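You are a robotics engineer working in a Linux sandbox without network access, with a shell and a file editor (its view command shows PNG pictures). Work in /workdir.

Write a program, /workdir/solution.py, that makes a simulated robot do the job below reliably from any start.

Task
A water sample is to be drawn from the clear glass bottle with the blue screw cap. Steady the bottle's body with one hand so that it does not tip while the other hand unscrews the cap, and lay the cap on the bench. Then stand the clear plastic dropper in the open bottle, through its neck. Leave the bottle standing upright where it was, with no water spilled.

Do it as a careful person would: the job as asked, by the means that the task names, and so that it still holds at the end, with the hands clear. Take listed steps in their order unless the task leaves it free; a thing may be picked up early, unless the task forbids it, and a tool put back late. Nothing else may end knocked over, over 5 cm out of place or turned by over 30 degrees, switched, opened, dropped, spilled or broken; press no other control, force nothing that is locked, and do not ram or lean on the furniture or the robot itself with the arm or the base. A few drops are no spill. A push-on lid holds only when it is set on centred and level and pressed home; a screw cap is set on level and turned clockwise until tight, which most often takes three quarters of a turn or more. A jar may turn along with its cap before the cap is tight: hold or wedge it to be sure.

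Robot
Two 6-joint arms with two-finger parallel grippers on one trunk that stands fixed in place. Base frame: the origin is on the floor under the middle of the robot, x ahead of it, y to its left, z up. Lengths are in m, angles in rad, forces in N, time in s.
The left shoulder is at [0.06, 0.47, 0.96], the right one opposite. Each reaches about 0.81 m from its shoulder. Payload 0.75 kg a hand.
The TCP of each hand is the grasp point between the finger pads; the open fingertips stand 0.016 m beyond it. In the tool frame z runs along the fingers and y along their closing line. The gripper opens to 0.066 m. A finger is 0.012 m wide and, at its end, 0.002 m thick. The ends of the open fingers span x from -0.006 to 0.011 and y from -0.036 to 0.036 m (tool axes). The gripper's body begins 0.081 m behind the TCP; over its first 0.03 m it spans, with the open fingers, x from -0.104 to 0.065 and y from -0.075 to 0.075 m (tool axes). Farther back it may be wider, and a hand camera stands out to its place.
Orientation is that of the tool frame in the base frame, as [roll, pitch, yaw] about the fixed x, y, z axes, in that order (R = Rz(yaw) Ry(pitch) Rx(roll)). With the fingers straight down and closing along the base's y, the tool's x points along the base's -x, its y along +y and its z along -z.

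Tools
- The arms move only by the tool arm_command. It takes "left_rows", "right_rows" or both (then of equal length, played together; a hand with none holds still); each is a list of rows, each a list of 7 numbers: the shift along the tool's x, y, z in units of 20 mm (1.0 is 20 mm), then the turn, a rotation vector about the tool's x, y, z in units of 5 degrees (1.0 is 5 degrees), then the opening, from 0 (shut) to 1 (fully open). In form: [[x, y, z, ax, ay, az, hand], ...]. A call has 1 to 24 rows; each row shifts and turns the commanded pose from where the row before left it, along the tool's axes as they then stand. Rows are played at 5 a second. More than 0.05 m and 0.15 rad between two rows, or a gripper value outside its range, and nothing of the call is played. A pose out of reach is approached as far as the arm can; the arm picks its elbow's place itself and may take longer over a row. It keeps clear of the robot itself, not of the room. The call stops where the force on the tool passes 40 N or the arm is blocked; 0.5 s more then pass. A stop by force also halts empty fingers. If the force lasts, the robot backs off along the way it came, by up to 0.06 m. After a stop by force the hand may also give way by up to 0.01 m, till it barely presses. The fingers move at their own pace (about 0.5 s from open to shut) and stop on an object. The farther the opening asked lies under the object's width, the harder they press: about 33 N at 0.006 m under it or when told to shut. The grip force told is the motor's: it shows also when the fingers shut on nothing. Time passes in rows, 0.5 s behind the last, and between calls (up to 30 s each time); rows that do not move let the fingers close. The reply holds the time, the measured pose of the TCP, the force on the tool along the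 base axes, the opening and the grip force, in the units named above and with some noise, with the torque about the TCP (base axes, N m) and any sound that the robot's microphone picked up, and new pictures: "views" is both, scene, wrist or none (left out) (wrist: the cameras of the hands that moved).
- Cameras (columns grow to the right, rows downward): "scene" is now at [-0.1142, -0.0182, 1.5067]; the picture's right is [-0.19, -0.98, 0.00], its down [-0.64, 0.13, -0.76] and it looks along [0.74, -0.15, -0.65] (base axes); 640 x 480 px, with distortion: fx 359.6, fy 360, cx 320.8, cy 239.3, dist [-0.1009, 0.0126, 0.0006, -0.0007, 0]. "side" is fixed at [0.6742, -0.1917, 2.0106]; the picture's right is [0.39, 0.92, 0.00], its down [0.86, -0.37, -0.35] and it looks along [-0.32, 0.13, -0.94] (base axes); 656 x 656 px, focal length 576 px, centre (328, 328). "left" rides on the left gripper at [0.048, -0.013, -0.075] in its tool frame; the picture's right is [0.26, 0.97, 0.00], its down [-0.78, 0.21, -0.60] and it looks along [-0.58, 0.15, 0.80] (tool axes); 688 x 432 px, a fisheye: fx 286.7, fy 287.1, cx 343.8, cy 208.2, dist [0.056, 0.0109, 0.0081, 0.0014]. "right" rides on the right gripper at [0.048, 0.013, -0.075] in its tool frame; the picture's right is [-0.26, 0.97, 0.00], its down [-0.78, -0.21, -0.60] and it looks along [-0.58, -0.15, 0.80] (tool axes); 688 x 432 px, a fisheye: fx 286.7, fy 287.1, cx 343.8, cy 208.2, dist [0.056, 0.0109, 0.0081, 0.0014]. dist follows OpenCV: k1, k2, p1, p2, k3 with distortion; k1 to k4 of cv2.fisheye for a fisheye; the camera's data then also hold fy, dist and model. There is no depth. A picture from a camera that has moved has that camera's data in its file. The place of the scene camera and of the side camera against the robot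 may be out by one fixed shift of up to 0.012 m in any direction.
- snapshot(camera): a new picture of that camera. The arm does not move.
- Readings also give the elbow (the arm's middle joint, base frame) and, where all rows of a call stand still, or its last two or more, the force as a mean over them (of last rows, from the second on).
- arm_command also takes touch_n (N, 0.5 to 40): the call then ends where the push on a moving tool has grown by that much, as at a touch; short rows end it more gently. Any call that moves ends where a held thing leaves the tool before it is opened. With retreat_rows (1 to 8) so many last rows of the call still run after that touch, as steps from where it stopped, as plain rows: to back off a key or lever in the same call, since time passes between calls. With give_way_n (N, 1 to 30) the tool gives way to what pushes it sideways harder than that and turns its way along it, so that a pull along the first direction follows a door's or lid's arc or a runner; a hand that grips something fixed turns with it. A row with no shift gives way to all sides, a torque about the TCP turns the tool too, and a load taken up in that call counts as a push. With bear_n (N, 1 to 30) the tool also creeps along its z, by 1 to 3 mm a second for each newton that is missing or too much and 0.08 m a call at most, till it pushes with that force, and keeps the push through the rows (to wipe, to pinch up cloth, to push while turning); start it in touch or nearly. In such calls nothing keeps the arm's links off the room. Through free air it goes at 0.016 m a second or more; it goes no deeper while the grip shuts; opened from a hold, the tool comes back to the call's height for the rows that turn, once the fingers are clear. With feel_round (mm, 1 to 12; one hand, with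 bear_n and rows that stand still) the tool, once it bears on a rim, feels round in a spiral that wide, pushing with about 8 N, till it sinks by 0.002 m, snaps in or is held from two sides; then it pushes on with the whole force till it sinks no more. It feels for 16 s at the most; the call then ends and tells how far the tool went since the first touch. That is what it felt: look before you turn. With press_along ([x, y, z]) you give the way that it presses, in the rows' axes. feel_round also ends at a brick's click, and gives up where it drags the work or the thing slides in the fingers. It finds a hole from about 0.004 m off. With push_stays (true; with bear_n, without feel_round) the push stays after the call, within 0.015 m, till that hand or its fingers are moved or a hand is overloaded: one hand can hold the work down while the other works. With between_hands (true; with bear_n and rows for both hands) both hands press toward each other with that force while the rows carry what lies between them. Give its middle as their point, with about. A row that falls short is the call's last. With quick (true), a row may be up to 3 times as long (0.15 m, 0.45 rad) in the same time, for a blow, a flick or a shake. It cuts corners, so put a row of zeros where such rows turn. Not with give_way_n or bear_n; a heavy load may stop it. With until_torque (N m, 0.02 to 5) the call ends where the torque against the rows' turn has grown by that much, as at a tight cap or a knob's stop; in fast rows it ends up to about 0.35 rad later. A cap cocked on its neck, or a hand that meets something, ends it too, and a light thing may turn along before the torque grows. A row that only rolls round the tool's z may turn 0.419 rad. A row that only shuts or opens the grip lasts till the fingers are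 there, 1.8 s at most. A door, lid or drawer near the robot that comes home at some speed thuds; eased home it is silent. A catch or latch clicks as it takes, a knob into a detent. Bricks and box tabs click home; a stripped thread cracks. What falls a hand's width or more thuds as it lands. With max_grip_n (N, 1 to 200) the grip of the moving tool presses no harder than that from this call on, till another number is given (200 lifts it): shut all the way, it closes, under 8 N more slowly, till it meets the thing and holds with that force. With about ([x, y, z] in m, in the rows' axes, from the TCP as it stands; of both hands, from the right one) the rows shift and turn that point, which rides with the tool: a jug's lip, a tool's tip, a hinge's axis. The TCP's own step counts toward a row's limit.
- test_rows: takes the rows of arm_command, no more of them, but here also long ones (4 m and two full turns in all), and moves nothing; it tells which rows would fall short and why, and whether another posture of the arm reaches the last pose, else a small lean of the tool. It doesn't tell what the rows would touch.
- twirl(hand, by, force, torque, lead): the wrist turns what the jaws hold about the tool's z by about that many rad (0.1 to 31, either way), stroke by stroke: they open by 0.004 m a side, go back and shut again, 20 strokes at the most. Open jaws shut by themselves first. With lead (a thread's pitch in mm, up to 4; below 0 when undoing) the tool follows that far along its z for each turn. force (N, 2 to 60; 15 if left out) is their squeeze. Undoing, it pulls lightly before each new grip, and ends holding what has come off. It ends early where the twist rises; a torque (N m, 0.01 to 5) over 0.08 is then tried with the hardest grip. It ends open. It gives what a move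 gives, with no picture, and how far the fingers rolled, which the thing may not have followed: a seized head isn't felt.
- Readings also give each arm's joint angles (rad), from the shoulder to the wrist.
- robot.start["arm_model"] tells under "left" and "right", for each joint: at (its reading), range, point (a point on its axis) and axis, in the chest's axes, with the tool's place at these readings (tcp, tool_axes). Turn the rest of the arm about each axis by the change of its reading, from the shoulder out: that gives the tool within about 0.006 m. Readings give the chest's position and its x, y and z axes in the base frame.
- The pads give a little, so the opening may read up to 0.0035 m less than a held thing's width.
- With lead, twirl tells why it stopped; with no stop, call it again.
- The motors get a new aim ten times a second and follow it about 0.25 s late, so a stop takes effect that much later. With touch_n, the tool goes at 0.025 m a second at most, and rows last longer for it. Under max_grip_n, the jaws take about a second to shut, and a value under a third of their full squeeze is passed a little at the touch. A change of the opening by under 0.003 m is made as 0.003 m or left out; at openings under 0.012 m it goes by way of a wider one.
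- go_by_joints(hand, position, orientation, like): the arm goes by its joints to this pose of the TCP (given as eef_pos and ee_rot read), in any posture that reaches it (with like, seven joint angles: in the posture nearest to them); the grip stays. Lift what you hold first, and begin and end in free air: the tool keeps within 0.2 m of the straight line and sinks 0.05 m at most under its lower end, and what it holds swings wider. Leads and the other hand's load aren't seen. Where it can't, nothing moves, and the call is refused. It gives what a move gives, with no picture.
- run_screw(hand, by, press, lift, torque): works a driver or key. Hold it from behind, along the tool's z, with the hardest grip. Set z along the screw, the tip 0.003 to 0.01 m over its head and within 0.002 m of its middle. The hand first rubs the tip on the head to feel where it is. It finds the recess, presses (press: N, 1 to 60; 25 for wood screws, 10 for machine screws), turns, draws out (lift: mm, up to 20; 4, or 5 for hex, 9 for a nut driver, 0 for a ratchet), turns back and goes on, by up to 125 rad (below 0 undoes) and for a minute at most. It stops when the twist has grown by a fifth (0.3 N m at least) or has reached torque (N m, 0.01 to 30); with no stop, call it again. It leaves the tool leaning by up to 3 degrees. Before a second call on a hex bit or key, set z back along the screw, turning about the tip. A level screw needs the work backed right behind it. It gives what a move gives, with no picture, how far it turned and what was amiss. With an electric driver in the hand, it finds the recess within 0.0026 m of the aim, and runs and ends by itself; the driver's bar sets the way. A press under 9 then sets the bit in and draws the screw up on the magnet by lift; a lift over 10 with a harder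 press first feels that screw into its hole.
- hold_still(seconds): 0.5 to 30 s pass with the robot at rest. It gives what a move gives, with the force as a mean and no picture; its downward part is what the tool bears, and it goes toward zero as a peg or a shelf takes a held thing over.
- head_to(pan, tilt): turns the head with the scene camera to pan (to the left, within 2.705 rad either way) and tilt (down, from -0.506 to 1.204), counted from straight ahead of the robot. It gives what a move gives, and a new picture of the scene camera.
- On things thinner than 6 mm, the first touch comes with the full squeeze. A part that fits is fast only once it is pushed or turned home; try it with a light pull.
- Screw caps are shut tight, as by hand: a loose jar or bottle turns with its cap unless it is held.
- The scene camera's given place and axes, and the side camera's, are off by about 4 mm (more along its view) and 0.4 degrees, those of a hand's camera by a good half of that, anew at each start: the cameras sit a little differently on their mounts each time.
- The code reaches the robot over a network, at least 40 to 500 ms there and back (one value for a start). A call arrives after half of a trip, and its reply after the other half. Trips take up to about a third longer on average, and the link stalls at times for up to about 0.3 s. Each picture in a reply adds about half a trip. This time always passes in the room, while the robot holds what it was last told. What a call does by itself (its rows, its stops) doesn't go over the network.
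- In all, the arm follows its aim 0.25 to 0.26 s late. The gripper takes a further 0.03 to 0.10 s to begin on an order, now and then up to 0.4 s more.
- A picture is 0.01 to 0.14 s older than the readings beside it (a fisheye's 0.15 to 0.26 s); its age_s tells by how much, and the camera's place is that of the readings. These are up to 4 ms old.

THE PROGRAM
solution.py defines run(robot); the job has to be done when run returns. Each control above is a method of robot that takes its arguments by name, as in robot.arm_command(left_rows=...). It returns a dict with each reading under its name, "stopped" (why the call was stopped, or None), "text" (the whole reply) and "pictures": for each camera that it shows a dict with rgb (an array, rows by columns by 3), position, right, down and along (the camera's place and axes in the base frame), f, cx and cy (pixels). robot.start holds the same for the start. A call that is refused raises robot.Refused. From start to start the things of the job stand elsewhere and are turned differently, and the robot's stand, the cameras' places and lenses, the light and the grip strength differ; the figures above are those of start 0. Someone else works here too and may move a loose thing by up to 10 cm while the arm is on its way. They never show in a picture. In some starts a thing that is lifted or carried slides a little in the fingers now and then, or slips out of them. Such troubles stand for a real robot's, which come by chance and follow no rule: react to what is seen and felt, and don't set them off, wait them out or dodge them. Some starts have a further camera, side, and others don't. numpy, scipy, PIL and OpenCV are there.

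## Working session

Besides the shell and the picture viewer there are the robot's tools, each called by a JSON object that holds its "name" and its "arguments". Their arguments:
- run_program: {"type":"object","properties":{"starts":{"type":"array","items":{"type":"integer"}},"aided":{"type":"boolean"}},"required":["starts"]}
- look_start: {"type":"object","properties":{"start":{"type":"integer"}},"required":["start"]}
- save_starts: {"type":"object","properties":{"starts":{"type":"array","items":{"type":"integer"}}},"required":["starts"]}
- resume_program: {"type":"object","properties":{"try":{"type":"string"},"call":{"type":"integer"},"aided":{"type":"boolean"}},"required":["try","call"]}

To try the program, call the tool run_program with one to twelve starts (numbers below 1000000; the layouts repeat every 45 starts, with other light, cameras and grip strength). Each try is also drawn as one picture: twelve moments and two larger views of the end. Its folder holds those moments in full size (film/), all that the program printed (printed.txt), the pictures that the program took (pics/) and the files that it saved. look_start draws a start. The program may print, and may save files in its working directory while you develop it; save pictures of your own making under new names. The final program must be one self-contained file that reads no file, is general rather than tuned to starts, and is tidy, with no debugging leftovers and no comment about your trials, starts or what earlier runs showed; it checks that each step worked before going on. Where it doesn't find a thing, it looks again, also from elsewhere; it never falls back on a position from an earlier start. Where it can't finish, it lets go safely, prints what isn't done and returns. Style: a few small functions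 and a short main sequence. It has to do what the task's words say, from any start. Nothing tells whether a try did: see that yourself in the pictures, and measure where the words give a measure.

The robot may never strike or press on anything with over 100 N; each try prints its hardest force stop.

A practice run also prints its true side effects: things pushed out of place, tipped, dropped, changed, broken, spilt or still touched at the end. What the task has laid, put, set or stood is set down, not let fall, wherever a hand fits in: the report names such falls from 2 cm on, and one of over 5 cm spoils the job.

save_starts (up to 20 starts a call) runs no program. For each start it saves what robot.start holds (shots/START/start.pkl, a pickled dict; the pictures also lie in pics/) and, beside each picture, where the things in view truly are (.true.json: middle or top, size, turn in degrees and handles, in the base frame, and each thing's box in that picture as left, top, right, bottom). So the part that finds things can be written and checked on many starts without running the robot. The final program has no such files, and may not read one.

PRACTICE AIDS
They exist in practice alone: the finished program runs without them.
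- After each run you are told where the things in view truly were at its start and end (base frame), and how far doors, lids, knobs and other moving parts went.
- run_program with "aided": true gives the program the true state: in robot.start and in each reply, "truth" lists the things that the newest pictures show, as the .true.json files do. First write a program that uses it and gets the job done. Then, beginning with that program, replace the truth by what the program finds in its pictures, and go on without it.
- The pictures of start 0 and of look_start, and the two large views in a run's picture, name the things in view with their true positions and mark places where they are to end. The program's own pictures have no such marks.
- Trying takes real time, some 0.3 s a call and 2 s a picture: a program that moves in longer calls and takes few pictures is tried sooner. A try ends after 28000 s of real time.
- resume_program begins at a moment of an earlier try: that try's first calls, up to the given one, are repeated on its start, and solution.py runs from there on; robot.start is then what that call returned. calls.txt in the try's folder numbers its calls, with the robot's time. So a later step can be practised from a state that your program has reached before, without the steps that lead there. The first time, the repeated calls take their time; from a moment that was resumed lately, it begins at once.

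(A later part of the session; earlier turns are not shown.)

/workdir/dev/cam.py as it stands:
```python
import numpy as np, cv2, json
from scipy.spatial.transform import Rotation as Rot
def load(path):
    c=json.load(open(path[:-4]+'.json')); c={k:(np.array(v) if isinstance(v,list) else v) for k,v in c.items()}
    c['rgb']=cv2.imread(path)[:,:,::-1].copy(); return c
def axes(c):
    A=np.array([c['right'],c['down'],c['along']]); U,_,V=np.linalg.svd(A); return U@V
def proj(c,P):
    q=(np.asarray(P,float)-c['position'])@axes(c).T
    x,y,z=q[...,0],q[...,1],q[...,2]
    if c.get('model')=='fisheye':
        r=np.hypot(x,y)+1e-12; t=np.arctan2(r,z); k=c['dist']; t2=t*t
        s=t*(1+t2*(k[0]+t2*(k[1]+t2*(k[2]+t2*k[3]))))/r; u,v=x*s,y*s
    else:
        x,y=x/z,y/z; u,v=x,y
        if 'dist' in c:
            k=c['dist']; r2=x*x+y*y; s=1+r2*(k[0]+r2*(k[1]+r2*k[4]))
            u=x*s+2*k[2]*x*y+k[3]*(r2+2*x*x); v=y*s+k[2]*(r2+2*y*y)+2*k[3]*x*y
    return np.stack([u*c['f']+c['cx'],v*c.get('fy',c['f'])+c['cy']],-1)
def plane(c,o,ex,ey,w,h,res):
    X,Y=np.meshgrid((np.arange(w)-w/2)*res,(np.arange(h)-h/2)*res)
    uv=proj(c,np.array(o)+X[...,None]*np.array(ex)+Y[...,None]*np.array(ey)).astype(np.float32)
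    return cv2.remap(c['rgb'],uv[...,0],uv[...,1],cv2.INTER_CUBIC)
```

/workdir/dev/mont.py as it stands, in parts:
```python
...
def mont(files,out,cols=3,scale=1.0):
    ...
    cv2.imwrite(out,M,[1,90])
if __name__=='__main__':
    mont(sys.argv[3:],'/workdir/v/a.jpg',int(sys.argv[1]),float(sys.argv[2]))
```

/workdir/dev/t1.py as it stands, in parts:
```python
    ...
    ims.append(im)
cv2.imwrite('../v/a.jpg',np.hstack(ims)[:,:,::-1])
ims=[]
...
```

{"name": "run_program", "arguments": {"starts": [0,3], "aided": true}}

```text
start 0: the program ran to its end; ended at 199 s after 126 calls; force stops 0; side effects: none; picture: runs/005_start0/film.png
truly, at the start (base frame, m): lab bottle middle [0.563, -0.11, 0.978], turned 121.0 degrees; dropper middle [0.458, -0.015, 0.917], turned 115.0 degrees; bench scale tare button middle [0.534, 0.495, 0.929], slid to -0.0 (shut 0.0, open 0.002); sampling spoon middle [0.586, 0.374, 0.914], turned 5.0 degrees; bench scale middle [0.62, 0.55, 0.919], turned -90.0 degrees; nail brush middle [0.58, 0.28, 0.927], turned 0.0 degrees
truly, at the end (base frame, m): lab bottle middle [0.563, -0.11, 0.978], turned 121.0 degrees; dropper middle [0.458, -0.015, 0.917], turned 115.0 degrees; bench scale tare button middle [0.534, 0.495, 0.929], slid to -0.0 (shut 0.0, open 0.002); sampling spoon middle [0.586, 0.374, 0.914], turned 5.0 degrees; bench scale middle [0.62, 0.55, 0.919], turned -90.0 degrees; nail brush middle [0.58, 0.28, 0.927], turned 0.0 degrees; soil core middle [0.562, 0.742, 0.939], turned -91.0 degrees
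truly, parts that move: bench scale tare button slides from 0 (shut) to 2 (open) mm: -0 at the start, -0 to -0 on the way, -0 at the end
0.0 F [10.1, 13.3, 1.9] T [-0.22, 0.11, -0.02] q [0.897, 0.553, 0.0, 0.974, 0.005, 0.496, -0.014]
[115] t=175.9 right  p [0.4929 0.0643 1.1102] err mm [  2.4   7.9 -29.8] deg [-2.5  1.5  0.1] w 0.0661 0.1 F [11.8, 16.5, 2.1] T [-0.13, 0.03, 0.02] q [0.887, 0.553, 0.0, 0.974, 0.024, 0.496, -0.037]
[116] t=177.1 right  p [0.4972 0.0609 1.1107] err mm [  2.8   7.6 -29.3] deg [-2.5  1.4  0.1] w 0.0661 0.1 F [5.7, 8.6, -2.8] T [0.09, -0.13, -0.02] q [0.876, 0.553, 0.0, 0.974, 0.042, 0.496, -0.058]
[117] t=178.3 right  p [0.5013 0.0573 1.1112] err mm [  2.9   7.1 -28.8] deg [-2.4  1.4  0.2] w 0.0661 0.1 F [10.9, 14.6, 2.2] T [-0.09, -0.01, -0.01] q [0.866, 0.552, 0.0, 0.974, 0.066, 0.496, -0.08]
[118] t=179.5 right  p [0.5005 0.0579 1.1116] err mm [  6.1   4.6 -28.4] deg [-2.5  1.3 -0.1] w 0.0661 0.0 F [9.0, 8.2, -1.0] T [0.13, -0.07, 0.03] q [0.869, 0.552, 0.0, 0.974, 0.049, 0.496, -0.066]
[119] t=180.7 right  p [0.4967 0.0608 1.1119] err mm [  6.2   4.4 -28.1] deg [-2.5  1.3 -0.1] w 0.0661 0.0 F [11.7, 12.1, -0.4] T [0.08, -0.01, 0.02] q [0.878, 0.55, 0.0, 0.974, 0.031, 0.496, -0.045]
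[120] t=181.9 right  p [0.4915 0.0646 1.1117] err mm [  4.9   5.  -28.3] deg [-2.6  1.2 -0. ] w 0.0661 0.0 F [13.0, 14.3, 1.6] T [-0.06, 0.1, 0.04] q [0.89, 0.55, 0.0, 0.976, 0.007, 0.496, -0.021]
[121] t=183.1 right  p [0.4885 0.0672 1.112 ] err mm [  5.8   4.5 -28. ] deg [-2.6  1.2 -0. ] w 0.0661 0.0 F [18.3, 20.0, 6.0] T [-0.25, 0.25, 0.02] q [0.899, 0.55, 0.0, 0.976, -0.009, 0.496, -0.003]
[122] t=186.9 right hold p [0.4879 0.067  1.1127] err mm [  5.2   4.3 -27.3] deg [-2.5  1.1 -0. ] w 0.0661 0.2 F [11.8, 12.2, 2.0] T [-0.11, 0.15, -0.03] q [0.899, 0.546, 0.0, 0.977, -0.01, 0.496, -0.002]
[123] t=190.6 right hold p [0.4871 0.067  1.1139] err mm [  4.4   4.3 -26.1] deg [-2.5  1.1  0. ] w 0.0661 0.1 F [9.2, 11.9, 0.6] T [-0.09, 0.12, -0.04] q [0.901, 0.545, 0.0, 0.977, -0.01, 0.494, -0.002]
[124] t=192.6 right  p [0.4365 0.0076 1.1178] err mm [  3.5   7.6 -22.2] deg [-2.   1.2 -0. ] w 0.0661 0.0 F [14.9, 15.5, 2.1] T [0.0, -0.21, -0.32] q [0.712, 0.349, 0.0, 1.285, 0.99, 0.764, -1.157]
[125] t=195.4 right  p [ 0.4015 -0.0409  1.1386] err mm [-0.4 -1.7 -1.4] deg [-0.7 -0.1  0.1] w 0.0661 0.0 F [-7.5, -17.2, -9.3] T [0.28, -0.07, 0.26] q [1.075, 0.218, 0.0, 1.26, -0.602, 1.014, 0.817]
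[126] t=199.3 right  p [ 0.3026 -0.4644  1.157 ] err mm [ 2.   5.9 -1.2] deg [0.1 0.3 0.3] w 0.0661 0.0 F [-3.6, 0.8, -10.1] T [0.1, -0.35, 0.0] q [0.023, -0.326, 0.0, 1.581, 0.002, 1.901, 0.019]

start 3: the program ran to its end; ended at 170 s after 126 calls; force stops 0; side effects: none; picture: runs/005_start3/film.png
truly, at the start (base frame, m): lab bottle middle [0.442, -0.071, 0.978], turned -7.0 degrees; dropper middle [0.324, -0.253, 0.917], turned 37.0 degrees; bench scale tare button middle [0.534, 0.445, 0.929], slid to -0.0 (shut 0.0, open 0.002); bench scale middle [0.62, 0.5, 0.919], turned -90.0 degrees; soil core middle [0.562, 0.692, 0.939], turned -91.0 degrees; sampling spoon middle [0.586, 0.324, 0.914], turned 5.0 degrees; nail brush middle [0.58, 0.23, 0.927], turned 0.0 degrees; cap middle [0.442, -0.071, 1.039], turned -7.0 degrees
truly, at the end (base frame, m): lab bottle middle [0.442, -0.071, 0.978], turned -7.0 degrees; dropper middle [0.324, -0.253, 0.917], turned 37.0 degrees; bench scale tare button middle [0.534, 0.445, 0.929], slid to -0.0 (shut 0.0, open 0.002); bench scale middle [0.62, 0.5, 0.919], turned -90.0 degrees; soil core middle [0.562, 0.692, 0.939], turned -91.0 degrees; sampling spoon middle [0.586, 0.324, 0.914], turned 5.0 degrees; nail brush middle [0.58, 0.23, 0.927], turned 0.0 degrees; cap middle [0.442, -0.071, 1.039], turned -7.0 degrees
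truly, parts that move: bench scale tare button slides from 0 (shut) to 2 (open) mm: -0 at the start, -0 to -0 on the way, -0 at the end
] w 0.066 0.0 F [17.6, 23.7, 6.2] T [-0.42, 0.29, -0.03] q [0.897, 0.552, 0.0, 0.976, -0.002, 0.496, -0.009]
[115] t=148.9 right  p [0.4925 0.0637 1.1099] err mm [  2.    7.3 -30.1] deg [-2.6  1.5  0. ] w 0.066 0.1 F [18.6, 23.6, 6.5] T [-0.47, 0.27, 0.0] q [0.887, 0.55, 0.0, 0.979, 0.017, 0.494, -0.028]
[116] t=149.9 right  p [0.4969 0.0599 1.1101] err mm [  2.5   6.6 -29.9] deg [-2.5  1.4 -0.1] w 0.066 0.1 F [13.4, 17.7, 2.6] T [-0.32, 0.15, -0.01] q [0.876, 0.55, 0.0, 0.979, 0.038, 0.494, -0.052]
[117] t=150.8 right  p [0.5004 0.0574 1.1104] err mm [  2.    7.2 -29.6] deg [-2.5  1.5  0. ] w 0.066 0.1 F [11.4, 13.3, 0.2] T [-0.12, 0.06, -0.03] q [0.867, 0.55, 0.0, 0.979, 0.056, 0.494, -0.072]
[118] t=151.8 right  p [0.499  0.0581 1.1109] err mm [  4.6   4.8 -29.1] deg [-2.6  1.3 -0.2] w 0.066 0.0 F [12.6, 13.5, 2.3] T [-0.22, 0.21, 0.06] q [0.871, 0.548, 0.0, 0.979, 0.04, 0.494, -0.058]
[119] t=152.7 right  p [0.495  0.0612 1.111 ] err mm [  4.5   4.8 -29. ] deg [-2.6  1.3 -0.2] w 0.066 0.2 F [9.6, 9.5, -0.9] T [-0.12, 0.16, 0.05] q [0.881, 0.548, 0.0, 0.979, 0.023, 0.494, -0.037]
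[120] t=153.7 right  p [0.491  0.0646 1.1112] err mm [  4.4   5.  -28.8] deg [-2.6  1.2 -0.2] w 0.066 0.1 F [7.9, 8.1, -1.2] T [-0.09, 0.08, -0.02] q [0.892, 0.548, 0.0, 0.979, 0.002, 0.494, -0.016]
[121] t=154.7 right  p [0.4872 0.0673 1.1117] err mm [  4.5   4.6 -28.3] deg [-2.6  1.2 -0.2] w 0.066 0.1 F [9.6, 10.7, 1.4] T [-0.2, 0.2, 0.02] q [0.902, 0.546, 0.0, 0.979, -0.017, 0.494, 0.007]
[122] t=158.2 right hold p [0.4869 0.0674 1.113 ] err mm [  4.2   4.7 -27. ] deg [-2.5  1.1 -0. ] w 0.066 0.0 F [9.5, 10.3, 1.2] T [-0.17, 0.19, 0.02] q [0.902, 0.545, 0.0, 0.981, -0.017, 0.492, 0.007]
[123] t=161.8 right hold p [0.4866 0.0675 1.1139] err mm [  3.9   4.8 -26.1] deg [-2.4  1.1 -0.1] w 0.066 0.0 F [7.9, 9.4, 0.3] T [-0.14, 0.16, 0.02] q [0.902, 0.545, 0.0, 0.981, -0.017, 0.492, 0.007]
[124] t=163.5 right  p [0.4384 0.0048 1.1186] err mm [  5.4   4.8 -21.4] deg [-1.8  1.3 -0.1] w 0.066 0.0 F [13.0, 12.6, 1.3] T [0.06, -0.26, -0.36] q [0.703, 0.347, 0.0, 1.286, 0.998, 0.773, -1.164]
[125] t=166.1 right  p [ 0.4012 -0.0398  1.1374] err mm [-0.7 -0.6 -2.6] deg [-0.8 -0.1  0.1] w 0.066 0.0 F [-7.9, -16.0, -9.4] T [0.29, -0.15, 0.27] q [1.077, 0.222, 0.0, 1.257, -0.602, 1.018, 0.819]
[126] t=169.7 right  p [ 0.3014 -0.4675  1.1576] err mm [ 0.8  3.  -0.6] deg [ 0.  -0.1  0.4] w 0.066 0.1 F [-7.6, -0.6, -11.9] T [0.12, -0.45, 0.0] q [0.012, -0.335, 0.0, 1.587, -0.002, 1.895, 0.002]
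```

```bash
cd /workdir/dev; cat > kin0.py <<'E'
import numpy as np
from scipy.spatial.transform import Rotation as Rot
np.set_printoptions(precision=4, suppress=True, linewidth=200)
def rot(axis,a): return Rot.from_euler(axis,a).as_matrix()
L1=np.hypot(0.05955,0.3);A1=np.arctan2(0.05955,0.3);L2=0.3;L3=0.2
def fk(q,sg):
    R=rot('z',q[0]); p=np.array([0.06,0.47*sg,0.96])
    R=R@rot('y',q[1]); p=p+R@[0.05955,0,0.3]
    R=R@rot('y',q[2]-np.pi/2); p=p+R@[L2,0,0]
    R=R@rot('x',q[3])@rot('y',q[4])@rot('x',q[5]); p=p+R@[L3,0,0]
    return p,R@rot('y',np.pi/2)
def canon(q,sg): q=np.array(q)[[0,1,3,4,5,6]]; return q*[-sg,1,1,-sg,1,-sg]
def ik(p,R,sg,near):
    w=p-L3*R[:,2]-[0.06,0.47*sg,0.96]; d=np.linalg.norm(w)
    if d>L1+L2: return None
    q0=np.arctan2(w[1],w[0]); el=np.arctan2(w[2],np.hypot(w[0],w[1]))
    a=np.arccos((L1**2+d*d-L2**2)/(2*L1*d)); b=np.arccos((L1**2+L2**2-d*d)/(2*L1*L2))
    q1=np.pi/2-el-a-A1; q2=np.pi-b+A1
    M=(rot('z',q0)@rot('y',q1+q2-np.pi/2)).T@R@rot('y',-np.pi/2)
    e=Rot.from_matrix(M).as_euler('XYX'); 
    c=[np.array([q0,q1,q2,*e]),np.array([q0,q1,q2,e[0]-np.pi*np.sign(e[0]),-e[1],e[2]-np.pi*np.sign(e[2])])]
    return min(c,key=lambda q:np.abs(q-near).sum())
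E
cat > t2.py <<'E'
from kin0 import *
import pickle,sys
run=sys.argv[1]
st,log=pickle.load(open(f'../runs/{run}/log.pkl','rb')); cmds=pickle.load(open(f'../runs/{run}/cmds.pkl','rb'))
for n,name,p,R in cmds[:64]:
    r=log[n-1][2]; sg=1 if name=='left' else -1
    q=canon(r[name+'_joint angles'],sg); pf,Rf=fk(q,sg)
    qc=ik(p,R,sg,q)
    print(n,name[0],'fkerr',np.round((pf-r[name+'_eef_pos'])*1e3,1),'q',np.round(q*1e3).astype(int),'cmd-q',np.round((qc-q)*1e3).astype(int))
E
python3 t2.py 005_start3
```

```text
3 l fkerr [-0.1 -0.3 -0.9] q [-703  168 1166    5 1813   -9] cmd-q [  3   1 -15  -5   7   9]
4 l fkerr [-0.1  0.2 -0.7] q [-799  524  677    7 1948  698] cmd-q [-1 -6  5 -7 -7  2]
5 l fkerr [-0.   0.6 -0.8] q [-902  531  674    9 1950 -696] cmd-q [  2 -13   8  -9  -9  -4]
6 l fkerr [-0.6 -0.1 -0. ] q [-1107   305  1054    14  1452   -10] cmd-q [  7 -38   6 -14  -7  10]
7 l fkerr [-0.4 -0.1 -0.3] q [-1107   305  1044    14  1464    -9] cmd-q [  7 -33 -10 -14   1   9]
8 l fkerr [-0.5  0.2  0.1] q [-1107   304  1014    14  1487    -9] cmd-q [  7 -26  -6 -14  -2   9]
9 l fkerr [-0.3 -0.2  0.1] q [-1107   304   984    14  1508    -9] cmd-q [  7 -19  -3 -14  -3   9]
10 l fkerr [-0.3 -0.3 -0.1] q [-1107   304   958    14  1527    -7] cmd-q [  7 -12  -6 -14   0   7]
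11 l fkerr [-0.4 -0.2 -0.3] q [-1107   304   969    14  1518    -7] cmd-q [  7 -19  12 -14 -13   7]
12 l fkerr [-0.1 -0.3  0.2] q [-1107   304   993    14  1497    -7] cmd-q [  7 -26  15 -14 -12   7]
13 l fkerr [-0.1 -0.  -0.2] q [-1107   304  1018    14  1480    -7] cmd-q [  7 -32  16 -14 -15   7]
14 l fkerr [-0.1 -0.3 -0.3] q [-1107   304  1044    14  1459    -7] cmd-q [  7 -37  16 -14 -14   7]
15 l fkerr [-0.2 -0.5 -0.2] q [-1107   304  1033    14  1457    -5] cmd-q [  7 -16  -5 -14  -2   5]
16 l fkerr [-0.3 -0.1 -0.2] q [-1107   316   993    14  1473    -5] cmd-q [  7  -7   3 -14  -7   5]
17 l fkerr [-0.3 -0.  -1.2] q [-1107   339   962    14  1484    -5] cmd-q [  7  -7   0 -14  -7   5]
18 l fkerr [-0.4 -0.   0.2] q [-1107   363   922    14  1496    -5] cmd-q [  7  -8   4 -14  -6   5]
19 l fkerr [-0.2 -0.4 -0.9] q [-1107   365   948    14  1491    -5] cmd-q [  7 -33  14 -14 -14   5]
20 l fkerr [-0.2 -0.  -0.4] q [-1107   351   983    14  1478    -5] cmd-q [  7 -42  13 -14 -12   5]
21 l fkerr [-0.3 -0.1  0. ] q [-1107   326  1021    14  1463    -5] cmd-q [  7 -38   7 -14  -8   5]
22 l fkerr [-0.5 -0.1  0.3] q [-1107   305  1049    14  1456    -5] cmd-q [  7 -38  11 -14 -11   5]
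23 l fkerr [-0.2  0.1 -0. ] q [-1114   305  1052    16  1454   -10] cmd-q [  2 -38   7 -12  -9  -1]
24 l fkerr [ 0.2  0.1 -0.4] q [-1126   305  1052    21  1454   -23] cmd-q [  3 -38   7 -12  -9   0]
25 l fkerr [-0.2  0.   0. ] q [-1138   304  1052    24  1454   -33] cmd-q [  3 -36   6 -11  -9  -1]
26 l fkerr [0.4 0.2 0. ] q [-1148   304  1052    28  1454   -45] cmd-q [  1 -36   5 -11  -8  -1]
27 l fkerr [ 0.6  0.  -1. ] q [-1141   304  1056    28  1452   -40] cmd-q [  6 -36   2 -15  -7   6]
28 l fkerr [ 0.6 -0.  -0.5] q [-1129   302  1056    23  1452   -28] cmd-q [  6 -35   3 -14  -7   5]
29 l fkerr [-0.2  0.2 -0.2] q [-1117   300  1058    19  1452   -16] cmd-q [  5 -33   1 -15  -7   5]
30 l fkerr [0.2 0.1 0.1] q [-1108   300  1056    16  1452    -7] cmd-q [  8 -33   4 -16  -7   7]
31 l fkerr [-0.1  0.2 -0.2] q [-1107   298  1058    16  1452    -5] cmd-q [  7 -31   2 -16  -7   5]
32 l fkerr [-0.   0.1 -0.4] q [-1107   297  1058    16  1452    -5] cmd-q [  7 -30   2 -16  -7   5]
33 l fkerr [ 0.  -0.5 -0.4] q [-808  272 1103   10 1127   -2] cmd-q [  8 -22  14 -10 -23   2]
34 l fkerr [0.3 0.1 0.7] q [-703  258 1335    9  511    0] cmd-q [  3 -35  24  -9 -23   0]
35 l fkerr [0.9 0.3 0.6] q [-902  513  979   19  492   -9] cmd-q [  2 -10  10 -19 -13   9]
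36 l fkerr [ 0.7  0.3 -0.1] q [-902  518  958   16  510   -5] cmd-q [  2 -13  11 -16 -13   5]
37 l fkerr [ 0.6 -0.  -1.6] q [-902  524  934   14  531   -3] cmd-q [  2 -17  14 -14 -15   3]
38 l fkerr [ 0.8 -0.  -0.9] q [-902  524  916   14  548   -3] cmd-q [  2 -14  10 -14 -14   3]
39 l fkerr [0.5 0.5 0.8] q [-902  527  888   14  571   -3] cmd-q [  2 -13  15 -14 -17   3]
40 l fkerr [ 0.9  0.1 -0.1] q [-902  529  902   14  555   -3] cmd-q [  2 -19  24 -14 -21   3]
41 l fkerr [ 0.7  0.1 -0.6] q [-902  529  929   14  536   -3] cmd-q [  2 -22  19 -14 -20   3]
42 l fkerr [ 0.8  0.3 -0.2] q [-902  529  949   14  517   -3] cmd-q [  2 -24  20 -14 -20   3]
43 l fkerr [0.5 0.1 0.4] q [-902  529  970   14  497   -3] cmd-q [  2 -26  19 -14 -18   3]
44 l fkerr [0.7 0.4 0.4] q [-902  532  951   16  503   -3] cmd-q [  2  -6  -1 -16  -8   3]
45 l fkerr [ 0.7  0.3 -0.2] q [-902  560  902   14  524   -3] cmd-q [  2 -10   7 -14 -13   3]
46 l fkerr [ 0.5  0.2 -0.6] q [-902  585  860   14  543   -3] cmd-q [  2  -9   6 -14 -14   3]
47 l fkerr [ 0.8  0.  -0.3] q [-902  614  810   14  562   -2] cmd-q [  2 -11   9 -14 -13   2]
48 l fkerr [ 0.4  0.3 -0.3] q [-902  614  838   14  552   -2] cmd-q [  2 -38  28 -14 -23   2]
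49 l fkerr [ 0.3 -0.3 -0.5] q [-902  606  883   10  534    0] cmd-q [  2 -56  26 -10 -23   0]
50 l fkerr [ 0.4 -0.  -0.8] q [-902  578  930   12  515   -2] cmd-q [  2 -52  20 -12 -20   2]
51 l fkerr [ 0.2 -0.1  0.4] q [-902  553  970   12  497   -2] cmd-q [  2 -50  19 -12 -18   2]
52 l fkerr [ 0.5 -0.1  0.3] q [-909  553  970   30  497  -19] cmd-q [ -1 -50  19 -10 -18  -3]
53 l fkerr [0.2 0.  0.4] q [-920  550  977   52  494  -44] cmd-q [  0 -47  11 -12 -14   0]
54 l fkerr [ 0.3 -0.   0.1] q [-929  550  977   70  494  -61] cmd-q [ -1 -46  10 -10 -13  -4]
55 l fkerr [-0.  -0.   0.1] q [-941  548  981   93  494  -87] cmd-q [  1 -43   5 -13 -12   0]
56 l fkerr [ 0.4  0.3 -0.1] q [-935  548  981   77  494  -72] cmd-q [  5 -44   6 -17 -13   7]
57 l fkerr [ 0.1 -0.3 -0.7] q [-925  548  981   56  494  -49] cmd-q [  5 -45   7 -16 -14   5]
58 l fkerr [0.4 0.1 0.6] q [-915  546  981   37  492  -28] cmd-q [  5 -43   8 -17 -13   6]
59 l fkerr [ 0.3 -0.1 -0.2] q [-904  546  983   16  492   -5] cmd-q [  4 -43   6 -16 -13   5]
60 l fkerr [-0.1 -0.6 -0.2] q [-904  545  983   16  490   -5] cmd-q [  4 -42   6 -16 -11   5]
61 l fkerr [ 0.9  0.2 -0.2] q [-902  543  984   16  490   -5] cmd-q [  2 -40   5 -16 -11   5]
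62 l fkerr [-0.3 -0.5  0.4] q [-1100   347  1286  1007   773 -1159] cmd-q [  1 -40  12  11  -3 -18]
63 l fkerr [-0.4 -0.6 -0.6] q [-730  222 1258 -585 1014  824] cmd-q [  5  -2  -4 -14  -4   0]
64 l fkerr [ 0.4 -0.1 -0. ] q [ -10 -321 1588    0 1897   -9] cmd-q [  7 -14  -5   2   4   5]
65 r fkerr [ 0.1 -0.3 -0.1] q [ 703  157 1169   -7 1815    9] cmd-q [ -3  12 -18   7   5  -9]
66 r fkerr [-0.6  0.4 -0.1] q [ 803  506  712   -7 1925  698] cmd-q [ -3  12 -30   7  16   2]
```

```bash
cd /workdir/dev; grep -h -o '"name": "\(nail brush\|bench scale\)", "centre": [^]]*], "size": [^]]*], "yaw": [-0-9.]*' ../shots/*/pics/*scene.true.json | sed 's/"size.*"yaw"//' | sort | uniq -c | grep scale | head -30
cat > man.py <<'E'
from cam import *
def rays(c,uv):
    x=(uv[...,0]-c['cx'])/c['f']; y=(uv[...,1]-c['cy'])/c.get('fy',c['f'])
    k=c.get('dist',np.zeros(5))
    if c.get('model')=='fisheye':
        rd=np.hypot(x,y)+1e-12; t=rd.copy()
        for _ in range(12): t2=t*t; t=0.5*t+0.5*rd/(1+t2*(k[0]+t2*(k[1]+t2*(k[2]+t2*k[3]))))
        q=np.stack([x/rd*np.sin(t),y/rd*np.sin(t),np.cos(t)],-1)
    else:
        p=cv2.undistortPoints(np.stack([x,y],-1).reshape(-1,1,2),np.eye(3),np.asarray(k,float)).reshape(uv.shape)
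        q=np.concatenate([p,np.ones(p.shape[:-1]+(1,))],-1); q/=np.linalg.norm(q,axis=-1,keepdims=True)
    return q@axes(c)
def blur(a,s): return cv2.GaussianBlur(a,(0,0),s)
def edgels(c):
    g=c['rgb'].astype(np.float32).mean(2); lg=blur(np.log(g+10),1.0)
    gx,gy=cv2.Scharr(lg,-1,1,0)/32,cv2.Scharr(lg,-1,0,1)/32
    a,b,d=blur(gx*gx,4),blur(gx*gy,4),blur(gy*gy,4)
    co=np.hypot(a-d,2*b)/(a+d+1e-12); th=0.5*np.arctan2(2*b,a-d)
    dark=(blur(c['rgb'].max(2).astype(np.float32),1.5)<0.42*np.percentile(g,80))&(blur(np.ptp(c['rgb'],axis=2).astype(np.float32),1.5)<22)
    dark=cv2.morphologyEx(dark.astype(np.uint8),cv2.MORPH_OPEN,np.ones((7,7)))
    free=cv2.dilate(dark,np.ones((23,23)))==0
    free[:6]=free[-6:]=free[:,:6]=free[:,-6:]=False
    ok=(co>0.6)&free&(gx*gx+gy*gy>(a+d))
    v,u=np.nonzero(ok); uv=np.stack([u,v],-1).astype(float); t=np.stack([-np.sin(th[ok]),np.cos(th[ok])],-1)
    r=rays(c,uv); n=np.cross(r,rays(c,uv+t)); n/=np.linalg.norm(n,axis=1,keepdims=True)
    return uv,r,n,co[ok]**2
def manhattan(c,dbg=None):
    uv,r,n,w0=edgels(c); C=np.eye(3)
    for s in np.radians(np.r_[np.geomspace(5,0.8,20),[0.8]*5]):
        rr,nn=r@C.T,n@C.T
        sc=np.sqrt(1-rr**2)+1e-3; e=nn/sc; k=np.abs(e).argmin(1); i=np.arange(len(k))
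        res=e[i,k]; J=np.cross(nn,np.eye(3)[k])/sc[i,k][:,None]
        w=w0/(1+(res/s)**2)**2
        H=(J*w[:,None]).T@J
        C=Rot.from_rotvec(-np.linalg.solve(H+1e-1*np.eye(3),J.T@(w*res))).as_matrix()@C
    if dbg is not None:
        im=c['rgb'][:,:,::-1].copy(); col=np.array([[0,0,255],[0,255,0],[255,0,0]])[k]; col[np.abs(res)>2*s]=[0,255,255]
        im[uv[:,1].astype(int),uv[:,0].astype(int)]=col; dbg.append(im)
    return C,np.linalg.eigvalsh(H)[0]
if __name__=='__main__':
    import glob,sys
    from mont import mont
    np.set_printoptions(precision=2,suppress=True)
    dbg=[]
    for f in sorted(glob.glob(f'../runs/{sys.argv[1]}/pics/*.png')):
        c=load(f); C,e=manhattan(c,dbg if 'left' in f or 'right' in f else None)
        rv=np.degrees(Rot.from_matrix(C).as_rotvec())
        print(f[-14:],rv,'cam',axes(c)@rv,'|%.1f|'%np.linalg.norm(rv),int(e))
    mont(dbg[2:14],'../v/a.jpg',3,0.8)
E
python3 man.py 005_start3; python3 man.py 005_start0
```

```text
      2 "name": "bench scale", "centre": [0.62, 0.35, 0.919], : -90.0
      9 "name": "bench scale", "centre": [0.62, 0.45, 0.919], : -90.0
      4 "name": "bench scale", "centre": [0.62, 0.5, 0.919], : -90.0
     15 "name": "bench scale", "centre": [0.62, 0.55, 0.919], : -90.0
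      3 "name": "bench scale", "centre": [0.62, 0.6, 0.919], : -90.0
      7 "name": "bench scale", "centre": [0.62, 0.65, 0.919], : -90.0
      1 "name": "bench scale", "centre": [0.67, 0.4, 0.919], : -90.0
      1 "name": "bench scale", "centre": [0.67, 0.5, 0.919], : -90.0
      3 "name": "bench scale", "centre": [0.67, 0.55, 0.919], : -90.0
s/000_left.png [0.96 0.21 1.67] cam [-0.04  1.78 -0.76] |1.9| 788
/000_right.png [ 0.87 -1.08 -0.01] cam [-0.83  0.89  0.67] |1.4| 1008
/000_scene.png [0.82 0.35 0.  ] cam [-0.34 -0.58  0.58] |0.9| 543
s/000_side.png [-0.5   0.33 -0.14] cam [-0.3   0.54 -0.04] |0.6| 311
/001_scene.png [ 0.42  0.18 -0.39] cam [-0.18 -0.06  0.57] |0.6| 559
s/002_side.png [-0.53  0.28 -0.13] cam [-0.25  0.56 -0.06] |0.6| 317
s/003_left.png [ 0.43 -0.34  2.01] cam [-0.11  1.63 -1.3 ] |2.1| 637
s/004_left.png [ 0.49 -0.66  1.92] cam [ 0.25  1.76 -1.09] |2.1| 324
s/006_left.png [ 0.49 -0.6   1.86] cam [-0.6   1.49 -1.23] |2.0| 558
s/007_left.png [ 0.24 -0.43  1.86] cam [-0.23  1.79 -0.66] |1.9| 872
s/040_left.png [-0.02  0.22  1.41] cam [-0.04  1.31 -0.56] |1.4| 557
s/041_left.png [-0.1   0.69  0.44] cam [ 0.42  0.58 -0.41] |0.8| 1010
s/042_left.png [-0.22  1.1   0.13] cam [ 0.57  0.46 -0.86] |1.1| 1186
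s/075_left.png [-0.75 -0.21  0.69] cam [-0.55  0.71 -0.53] |1.0| 717
s/076_left.png [-0.03  0.81  0.35] cam [ 0.17  0.31 -0.8 ] |0.9| 986
/079_right.png [ 1.72  0.77 -0.37] cam [-0.02  1.29  1.43] |1.9| 316
/080_right.png [ 0.98 -0.36  0.04] cam [-0.2   0.84  0.59] |1.0| 477
/081_right.png [1.5  0.17 0.06] cam [-1.42  0.45  0.27] |1.5| 598
/083_right.png [ 2.22  0.62 -0.3 ] cam [-1.28  0.94  1.69] |2.3| 758
/115_right.png [2.21 0.37 0.02] cam [-0.92  0.76  1.9 ] |2.2| 540
/116_right.png [1.9  0.17 0.27] cam [-0.8   0.29  1.73] |1.9| 844
/117_right.png [2.16 0.56 0.18] cam [-1.07  0.02  1.97] |2.2| 574
/148_right.png [ 1.76  0.31 -0.99] cam [-1.8  -0.7   0.67] |2.0| 1134
/149_right.png [2.23 0.8  0.6 ] cam [0.37 0.72 2.3 ] |2.4| 753
s/000_left.png [ 4.02 -2.32 -1.51] cam [-3.28  1.77  3.15] |4.9| 466
/000_right.png [ 0.8  -0.38  2.78] cam [-0.16  2.34 -1.73] |2.9| 1434
/000_scene.png [-0.02  0.09 -0.1 ] cam [-0.09  0.1   0.04] |0.1| 658
s/000_side.png [-0.5  -0.19  0.26] cam [-0.37 -0.45 -0.11] |0.6| 604
/001_scene.png [ 0.07  0.15 -0.15] cam [-0.15  0.04  0.16] |0.2| 684
s/002_side.png [ 0.04 -0.14  0.18] cam [-0.11  0.02 -0.2 ] |0.2| 821
s/003_left.png [ 2.   -4.35 -1.58] cam [-3.13  1.99  3.42] |5.0| 550
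s/004_left.png [ 1.36 -4.27 -1.46] cam [-0.14  2.75  3.83] |4.7| 529
s/006_left.png [ 1.58 -4.38 -1.27] cam [-4.47  0.35  1.78] |4.8| 439
s/007_left.png [ 0.23 -5.09 -1.68] cam [-3.07  0.7   4.34] |5.4| 575
s/040_left.png [ 2.34 -5.09 -1.53] cam [-2.66 -0.38  5.14] |5.8| 469
s/042_left.png [ 3.1  -4.99 -2.15] cam [-2.02 -3.12  5.04] |6.3| 742
s/043_left.png [ 1.99 -4.91 -1.64] cam [-1.61 -3.03  4.35] |5.5| 452
s/076_left.png [ 2.73 -4.48 -2.96] cam [-2.84 -4.31  3.11] |6.0| 613
s/078_left.png [ 2.04 -5.29 -0.29] cam [0.2  0.27 5.66] |5.7| 525
/081_right.png [ 1.32 -0.    2.47] cam [-0.56  2.43 -1.27] |2.8| 188
/082_right.png [0.92 0.59 2.82] cam [ 0.72  2.34 -1.78] |3.0| 405
/083_right.png [0.89 0.6  2.8 ] cam [-0.74  2.29 -1.79] |3.0| 272
/085_right.png [ 1.4  -0.02  2.73] cam [-0.87  2.81 -0.88] |3.1| 555
/117_right.png [ 0.36 -0.58  2.08] cam [-0.36  2.05 -0.67] |2.2| 501
/118_right.png [-0.78 -1.68  1.65] cam [-0.62  1.97 -1.39] |2.5| 727
/120_right.png [-0.38 -1.41  1.29] cam [-0.42  1.65 -0.94] |1.9| 553
/151_right.png [ 0.77 -2.53  0.7 ] cam [-1.23  1.43 -1.98] |2.7| 1068
/152_right.png [-0.61 -0.5   2.23] cam [ 0.07  2.19 -0.88] |2.4| 656
```

View /workdir/v/a.jpg

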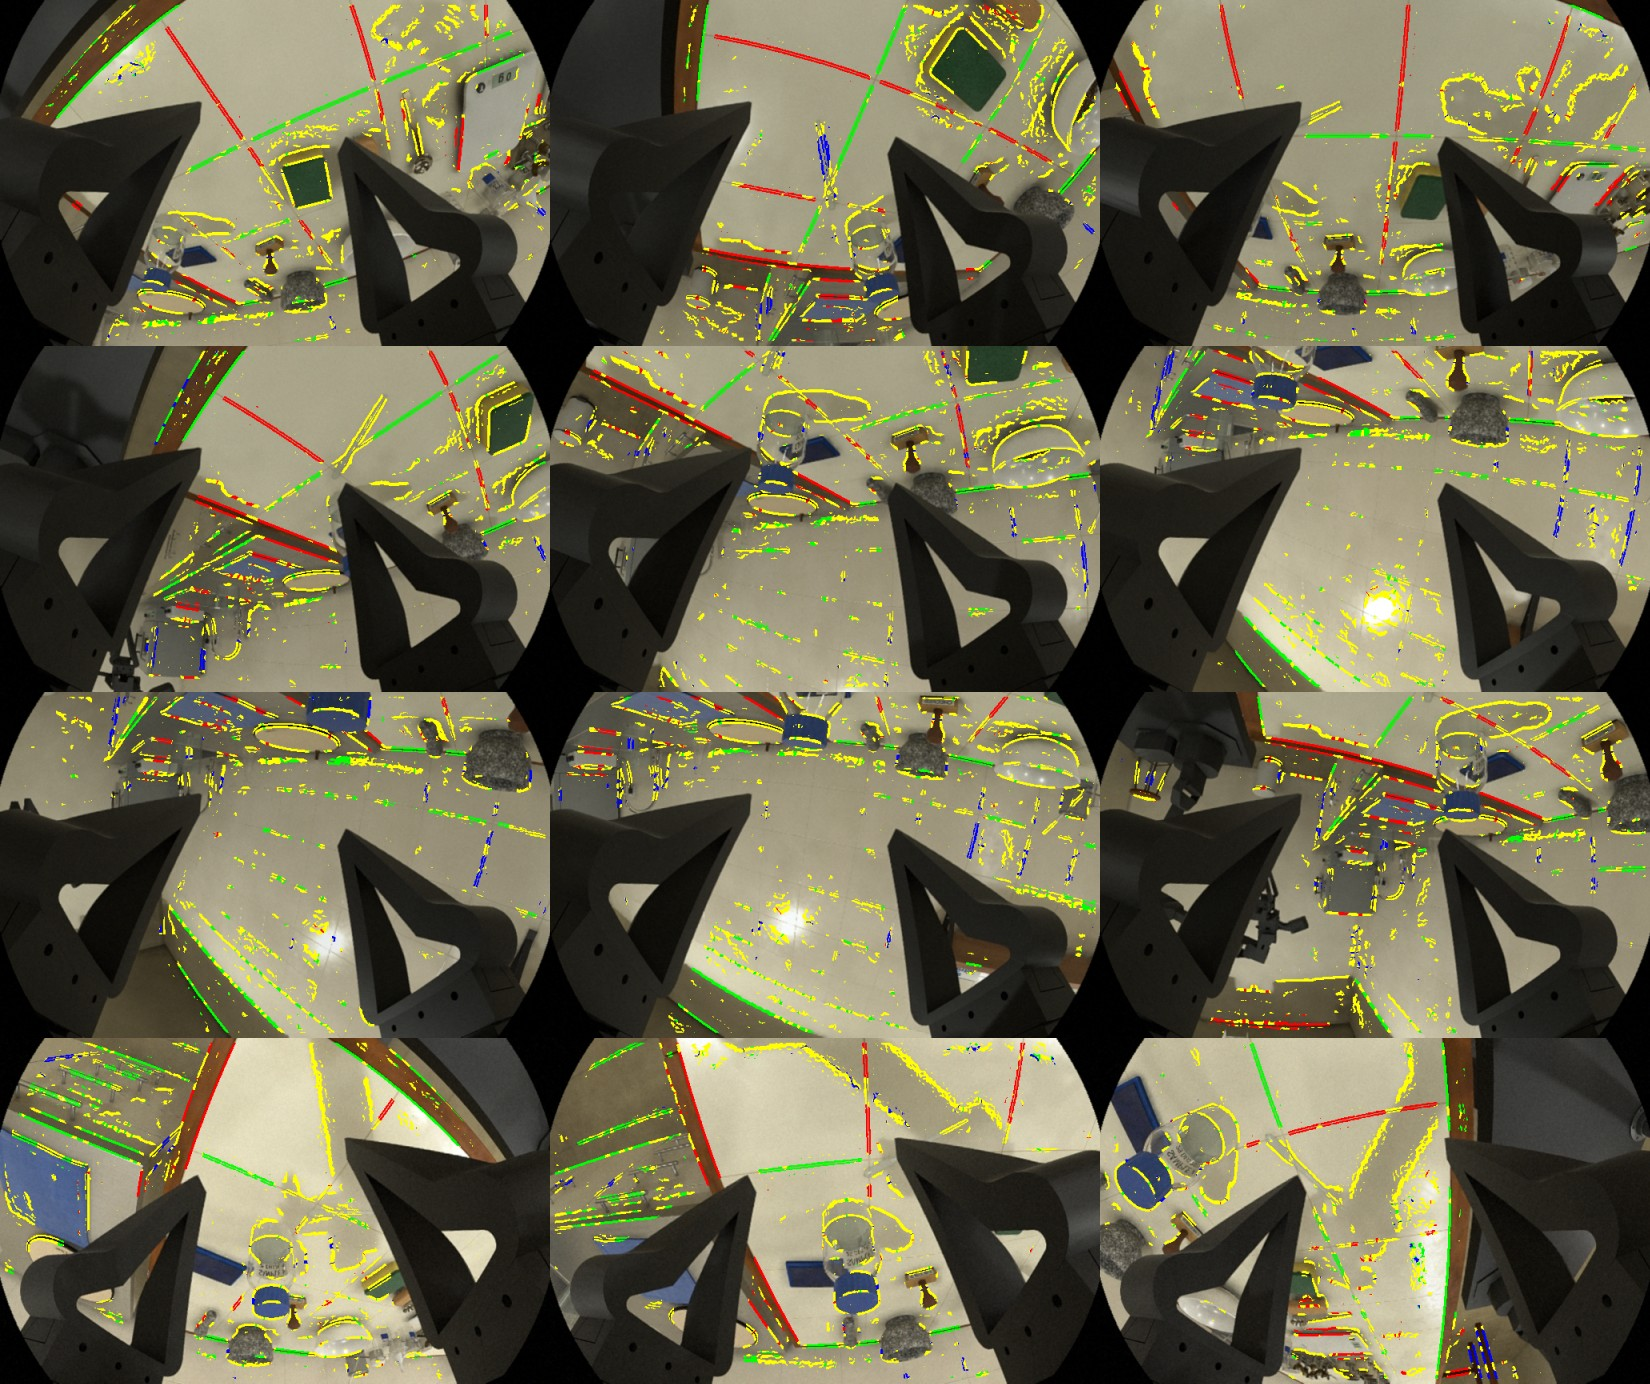

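```bash
cd /workdir/dev; cat > capfit.py <<'E'
from man import *
from scipy.optimize import least_squares
from scipy.ndimage import map_coordinates
CR,CH=0.0235,0.026
def turned(c,C):
    d=dict(c)
    for k in('right','down','along'): d[k]=C@c[k]
    return d
def blueness(c):
    im=c['rgb'].astype(np.float32)+6
    lum=im.mean(2); ref=np.median(im[lum>np.percentile(lum,65)],axis=0)
    im=blur(im/ref,0.7); return (im[...,2]-im[...,0])/(im[...,2]+im[...,0])
def outline(c,P,n=48):
    a=np.linspace(0,2*np.pi,n,endpoint=False); ring=np.stack([np.cos(a),np.sin(a),0*a],1)*CR
    pts=np.vstack([ring*0.985+[0,0,CH/2],ring-[0,0,CH/2]])
    uv=proj(c,P+pts); h=cv2.convexHull(uv.astype(np.float32),returnPoints=False)[:,0]
    q=pts[h]; L=np.linalg.norm(np.roll(uv[h],-1,0)-uv[h],axis=1); s=np.r_[0,np.cumsum(L)]; t=np.linspace(0,s[-1],80,endpoint=False)
    q=np.vstack([q,q[:1]]); return np.stack([np.interp(t,s,q[:,i]) for i in range(3)],1)
def fitcap(c,P,dbg=None):
    b=blueness(c); P=np.array(P,float); lum=blur(c['rgb'].astype(np.float32).mean(2),0.7)
    for reach in (0.5,0.35,0.2,0.12,0.08,0.08):
        off=outline(c,P); uv=proj(c,P+off); t=np.roll(uv,-1,0)-np.roll(uv,1,0); nr=np.stack([t[:,1],-t[:,0]],1); nr/=np.linalg.norm(nr,axis=1,keepdims=True)
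        nr*=np.sign(((uv-uv.mean(0))*nr).sum(1))[:,None]
        rad=np.linalg.norm(uv-uv.mean(0),axis=1).mean(); s=np.arange(-max(3,rad*reach*2),max(3,rad*reach*2),0.25)
        S=uv[:,None]+s[None,:,None]*nr[:,None]; pr=map_coordinates(b,[S[...,1],S[...,0]],order=1,mode='nearest')
        pl=map_coordinates(lum,[S[...,1],S[...,0]],order=1,mode='nearest')
        d=pr[:,:-8]-pr[:,8:]; k=d.argmax(1); i=np.arange(len(k)); st=d[i,k]
        if reach<0.1:
            dl=pl[:,4:]-pl[:,:-4]; kk=np.array([np.clip(k[j]+2-8,0,None)+dl[j,np.clip(k[j]+2-8,0,None):k[j]+2+9].argmax() for j in i]); E=S[i,kk+2]; st=st*(dl[i,kk]>6)
        else: E=S[i,k+4]
        ok=st>0.1
        if ok.sum()<20: return None,0
        f=lambda P:((proj(c,P+off[ok])-E[ok])*nr[ok]).sum(1)
        P=least_squares(f,P,loss='cauchy',f_scale=max(0.4,rad*reach*0.15),x_scale=0.001).x
    if dbg is not None:
        m=uv.mean(0).astype(int); im=cv2.warpAffine(c['rgb'][:,:,::-1].copy(),np.array([[3.,0,200-3*m[0]],[0,3,200-3*m[1]]]),(400,400),flags=cv2.INTER_CUBIC)
        for p in proj(c,P+outline(c,P)): cv2.circle(im,tuple(np.round((p-m)*3+200).astype(int)),1,(0,255,255),-1)
        dbg.append(im)
    return P,(np.abs(f(P))<1).sum()/80
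if __name__=='__main__':
    import glob,sys,pickle
    from mont import mont
    np.set_printoptions(precision=1,suppress=True)
    dbg=[]
    for run in sys.argv[1:]:
      st,log=pickle.load(open(f'../runs/{run}/log.pkl','rb')); B=np.array([t for t in st['truth'] if t['name']=='lab bottle'][0]['centre']); B[2]=1.039
      for f in sorted(glob.glob(f'../runs/{run}/pics/*.png'),key=lambda f:f[-8:]+f):
        if 'scene' in f or 'side' in f: continue
        c=load(f); C,e=manhattan(c); c2=turned(c,C)
        uv=proj(c2,B)
        if not(20<uv[0]<660 and 10<uv[1]<420): continue
        P,q=fitcap(c2,B,dbg)
        if P is None or q<0.4: continue
        sg=1 if 'right' in f else -1
        dcam=B-P; A=axes(c); 
        T=np.array([[-0.26*sg,0.97,0],[-0.78,-0.21*sg,-0.6],[-0.58,-0.15*sg,0.8]]); off=A.T@T@-np.array([0.048,0.013*sg,-0.075])
        print(f[-14:],np.degrees(Rot.from_matrix(C).as_rotvec()),'cam err',dcam*1e3,'tcp err',(dcam+C@off-off)*1e3,'q %.2f'%q,'dist %.2f'%np.linalg.norm(B-c['position']))
    mont(dbg[:24],'../v/a.jpg',6,0.75)
E
python3 capfit.py 004_start4 005_start0 005_start3
```

```text
/002_right.png [ 0.5 -1.8  0.3] cam err [-1.5 -6.4  6.5] tcp err [-2.1 -6.1  9.1] q 0.82 dist 0.30
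/006_right.png [ 1.4 -2.5  0.5] cam err [3.4 1.3 7. ] tcp err [ 2.4  1.5 11.3] q 0.62 dist 0.19
/007_right.png [ 1.4 -2.7  0.4] cam err [ 1.6 -1.5  6.1] tcp err [ 0.6 -1.4 10.5] q 0.62 dist 0.16
s/012_left.png [ 3.1 -4.1  1.5] cam err [-6.   0.8  3.5] tcp err [-0.2  6.   5.9] q 0.82 dist 0.25
s/013_left.png [ 2.6 -4.2  0.5] cam err [-10.4  -2.8   2.4] tcp err [-4.8  1.1  5. ] q 0.95 dist 0.19
s/014_left.png [ 2.5 -3.8  1.6] cam err [-8.1 -9.1  1.1] tcp err [-2.7 -4.5  3.4] q 0.84 dist 0.17
s/015_left.png [ 2.3 -4.5  0.6] cam err [-0.4 -7.1 -0.1] tcp err [ 5.7 -3.7  2.9] q 0.59 dist 0.23
s/016_left.png [ 1.1 -4.7 -1.5] cam err [-11.5  -5.4   2.1] tcp err [-5.2 -5.3  6.6] q 0.54 dist 0.20
/081_right.png [ 1.3 -0.   2.5] cam err [-4.  -1.8 -2.9] tcp err [-5.   1.8 -2.4] q 0.91 dist 0.31
/082_right.png [0.9 0.6 2.8] cam err [-1.2 -2.4  0.1] tcp err [-1.7  1.2 -0.5] q 0.91 dist 0.26
/083_right.png [0.9 0.6 2.8] cam err [-1.4 -0.9 -2.3] tcp err [-4.6  0.7 -1.7] q 0.89 dist 0.26
/085_right.png [ 1.4 -0.   2.7] cam err [-2.  -2.7 -0.2] tcp err [-4.7  0.7  1.3] q 0.90 dist 0.34
/117_right.png [ 0.4 -0.6  2.1] cam err [ 0.1 -1.   0.1] tcp err [-1.5  1.6  1.1] q 0.76 dist 0.22
/118_right.png [-0.8 -1.7  1.7] cam err [ 4.6 -1.5 -2.3] tcp err [ 3.1  0.7 -0.7] q 0.47 dist 0.14
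/152_right.png [-0.6 -0.5  2.2] cam err [-1.1 -3.6 -1.8] tcp err [-1.9 -0.4 -1.3] q 0.94 dist 0.28
s/003_left.png [ 2.  -4.4 -1.6] cam err [  3.7 -15.9 -10. ] tcp err [  8.7 -14.7  -7. ] q 0.69 dist 0.45
s/004_left.png [ 1.4 -4.3 -1.5] cam err [  2.8 -13.9  -6. ] tcp err [  7.3 -12.6  -5.7] q 0.45 dist 0.36
s/040_left.png [ 2.3 -5.1 -1.5] cam err [  4.9 -15.4  -7.6] tcp err [  6.2 -16.   -3.6] q 0.59 dist 0.32
s/042_left.png [ 3.1 -5.  -2.2] cam err [-4.2 -3.4  1.9] tcp err [-6.5 -6.5  5.8] q 0.57 dist 0.28
s/076_left.png [ 2.7 -4.5 -3. ] cam err [-11.7 -10.8   1.1] tcp err [-14.2 -16.    6.5] q 0.64 dist 0.26
s/078_left.png [ 2.  -5.3 -0.3] cam err [-2.  -4.9 -3.7] tcp err [-1.2 -4.6 -4.1] q 0.74 dist 0.32
/079_right.png [ 1.7  0.8 -0.4] cam err [-0.4 -0.3  1.1] tcp err [-1.3  1.7  1.1] q 0.78 dist 0.26
/080_right.png [ 1.  -0.4  0. ] cam err [-2.5 -0.1  1.1] tcp err [-2.   1.2  1.3] q 0.40 dist 0.17
/081_right.png [1.5 0.2 0.1] cam err [-3.4  1.2 -1.4] tcp err [-3.7  3.1 -0.2] q 0.46 dist 0.18
/083_right.png [ 2.2  0.6 -0.3] cam err [-3.3  1.7  0.6] tcp err [-3.5  3.6  2.4] q 0.94 dist 0.23
/149_right.png [2.2 0.8 0.6] cam err [ 1.6 -1.7  1.6] tcp err [ 1.1 -0.3  1.3] q 0.64 dist 0.17
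s/004_left.png [ 0.5 -0.7  1.9] cam err [0.3 2.8 0.2] tcp err [ 2.7  4.1 -0. ] q 0.82 dist 0.29
s/007_left.png [ 0.2 -0.4  1.9] cam err [-1.3  0.9  0.4] tcp err [0.9 2.6 0.6] q 0.80 dist 0.27
s/040_left.png [-0.   0.2  1.4] cam err [ 0.9 -0.7 -1.7] tcp err [ 2.   1.  -1.9] q 0.66 dist 0.24
s/076_left.png [-0.   0.8  0.3] cam err [ 2.3  1.8 -2.2] tcp err [ 2.7  2.  -2.5] q 0.79 dist 0.23
```

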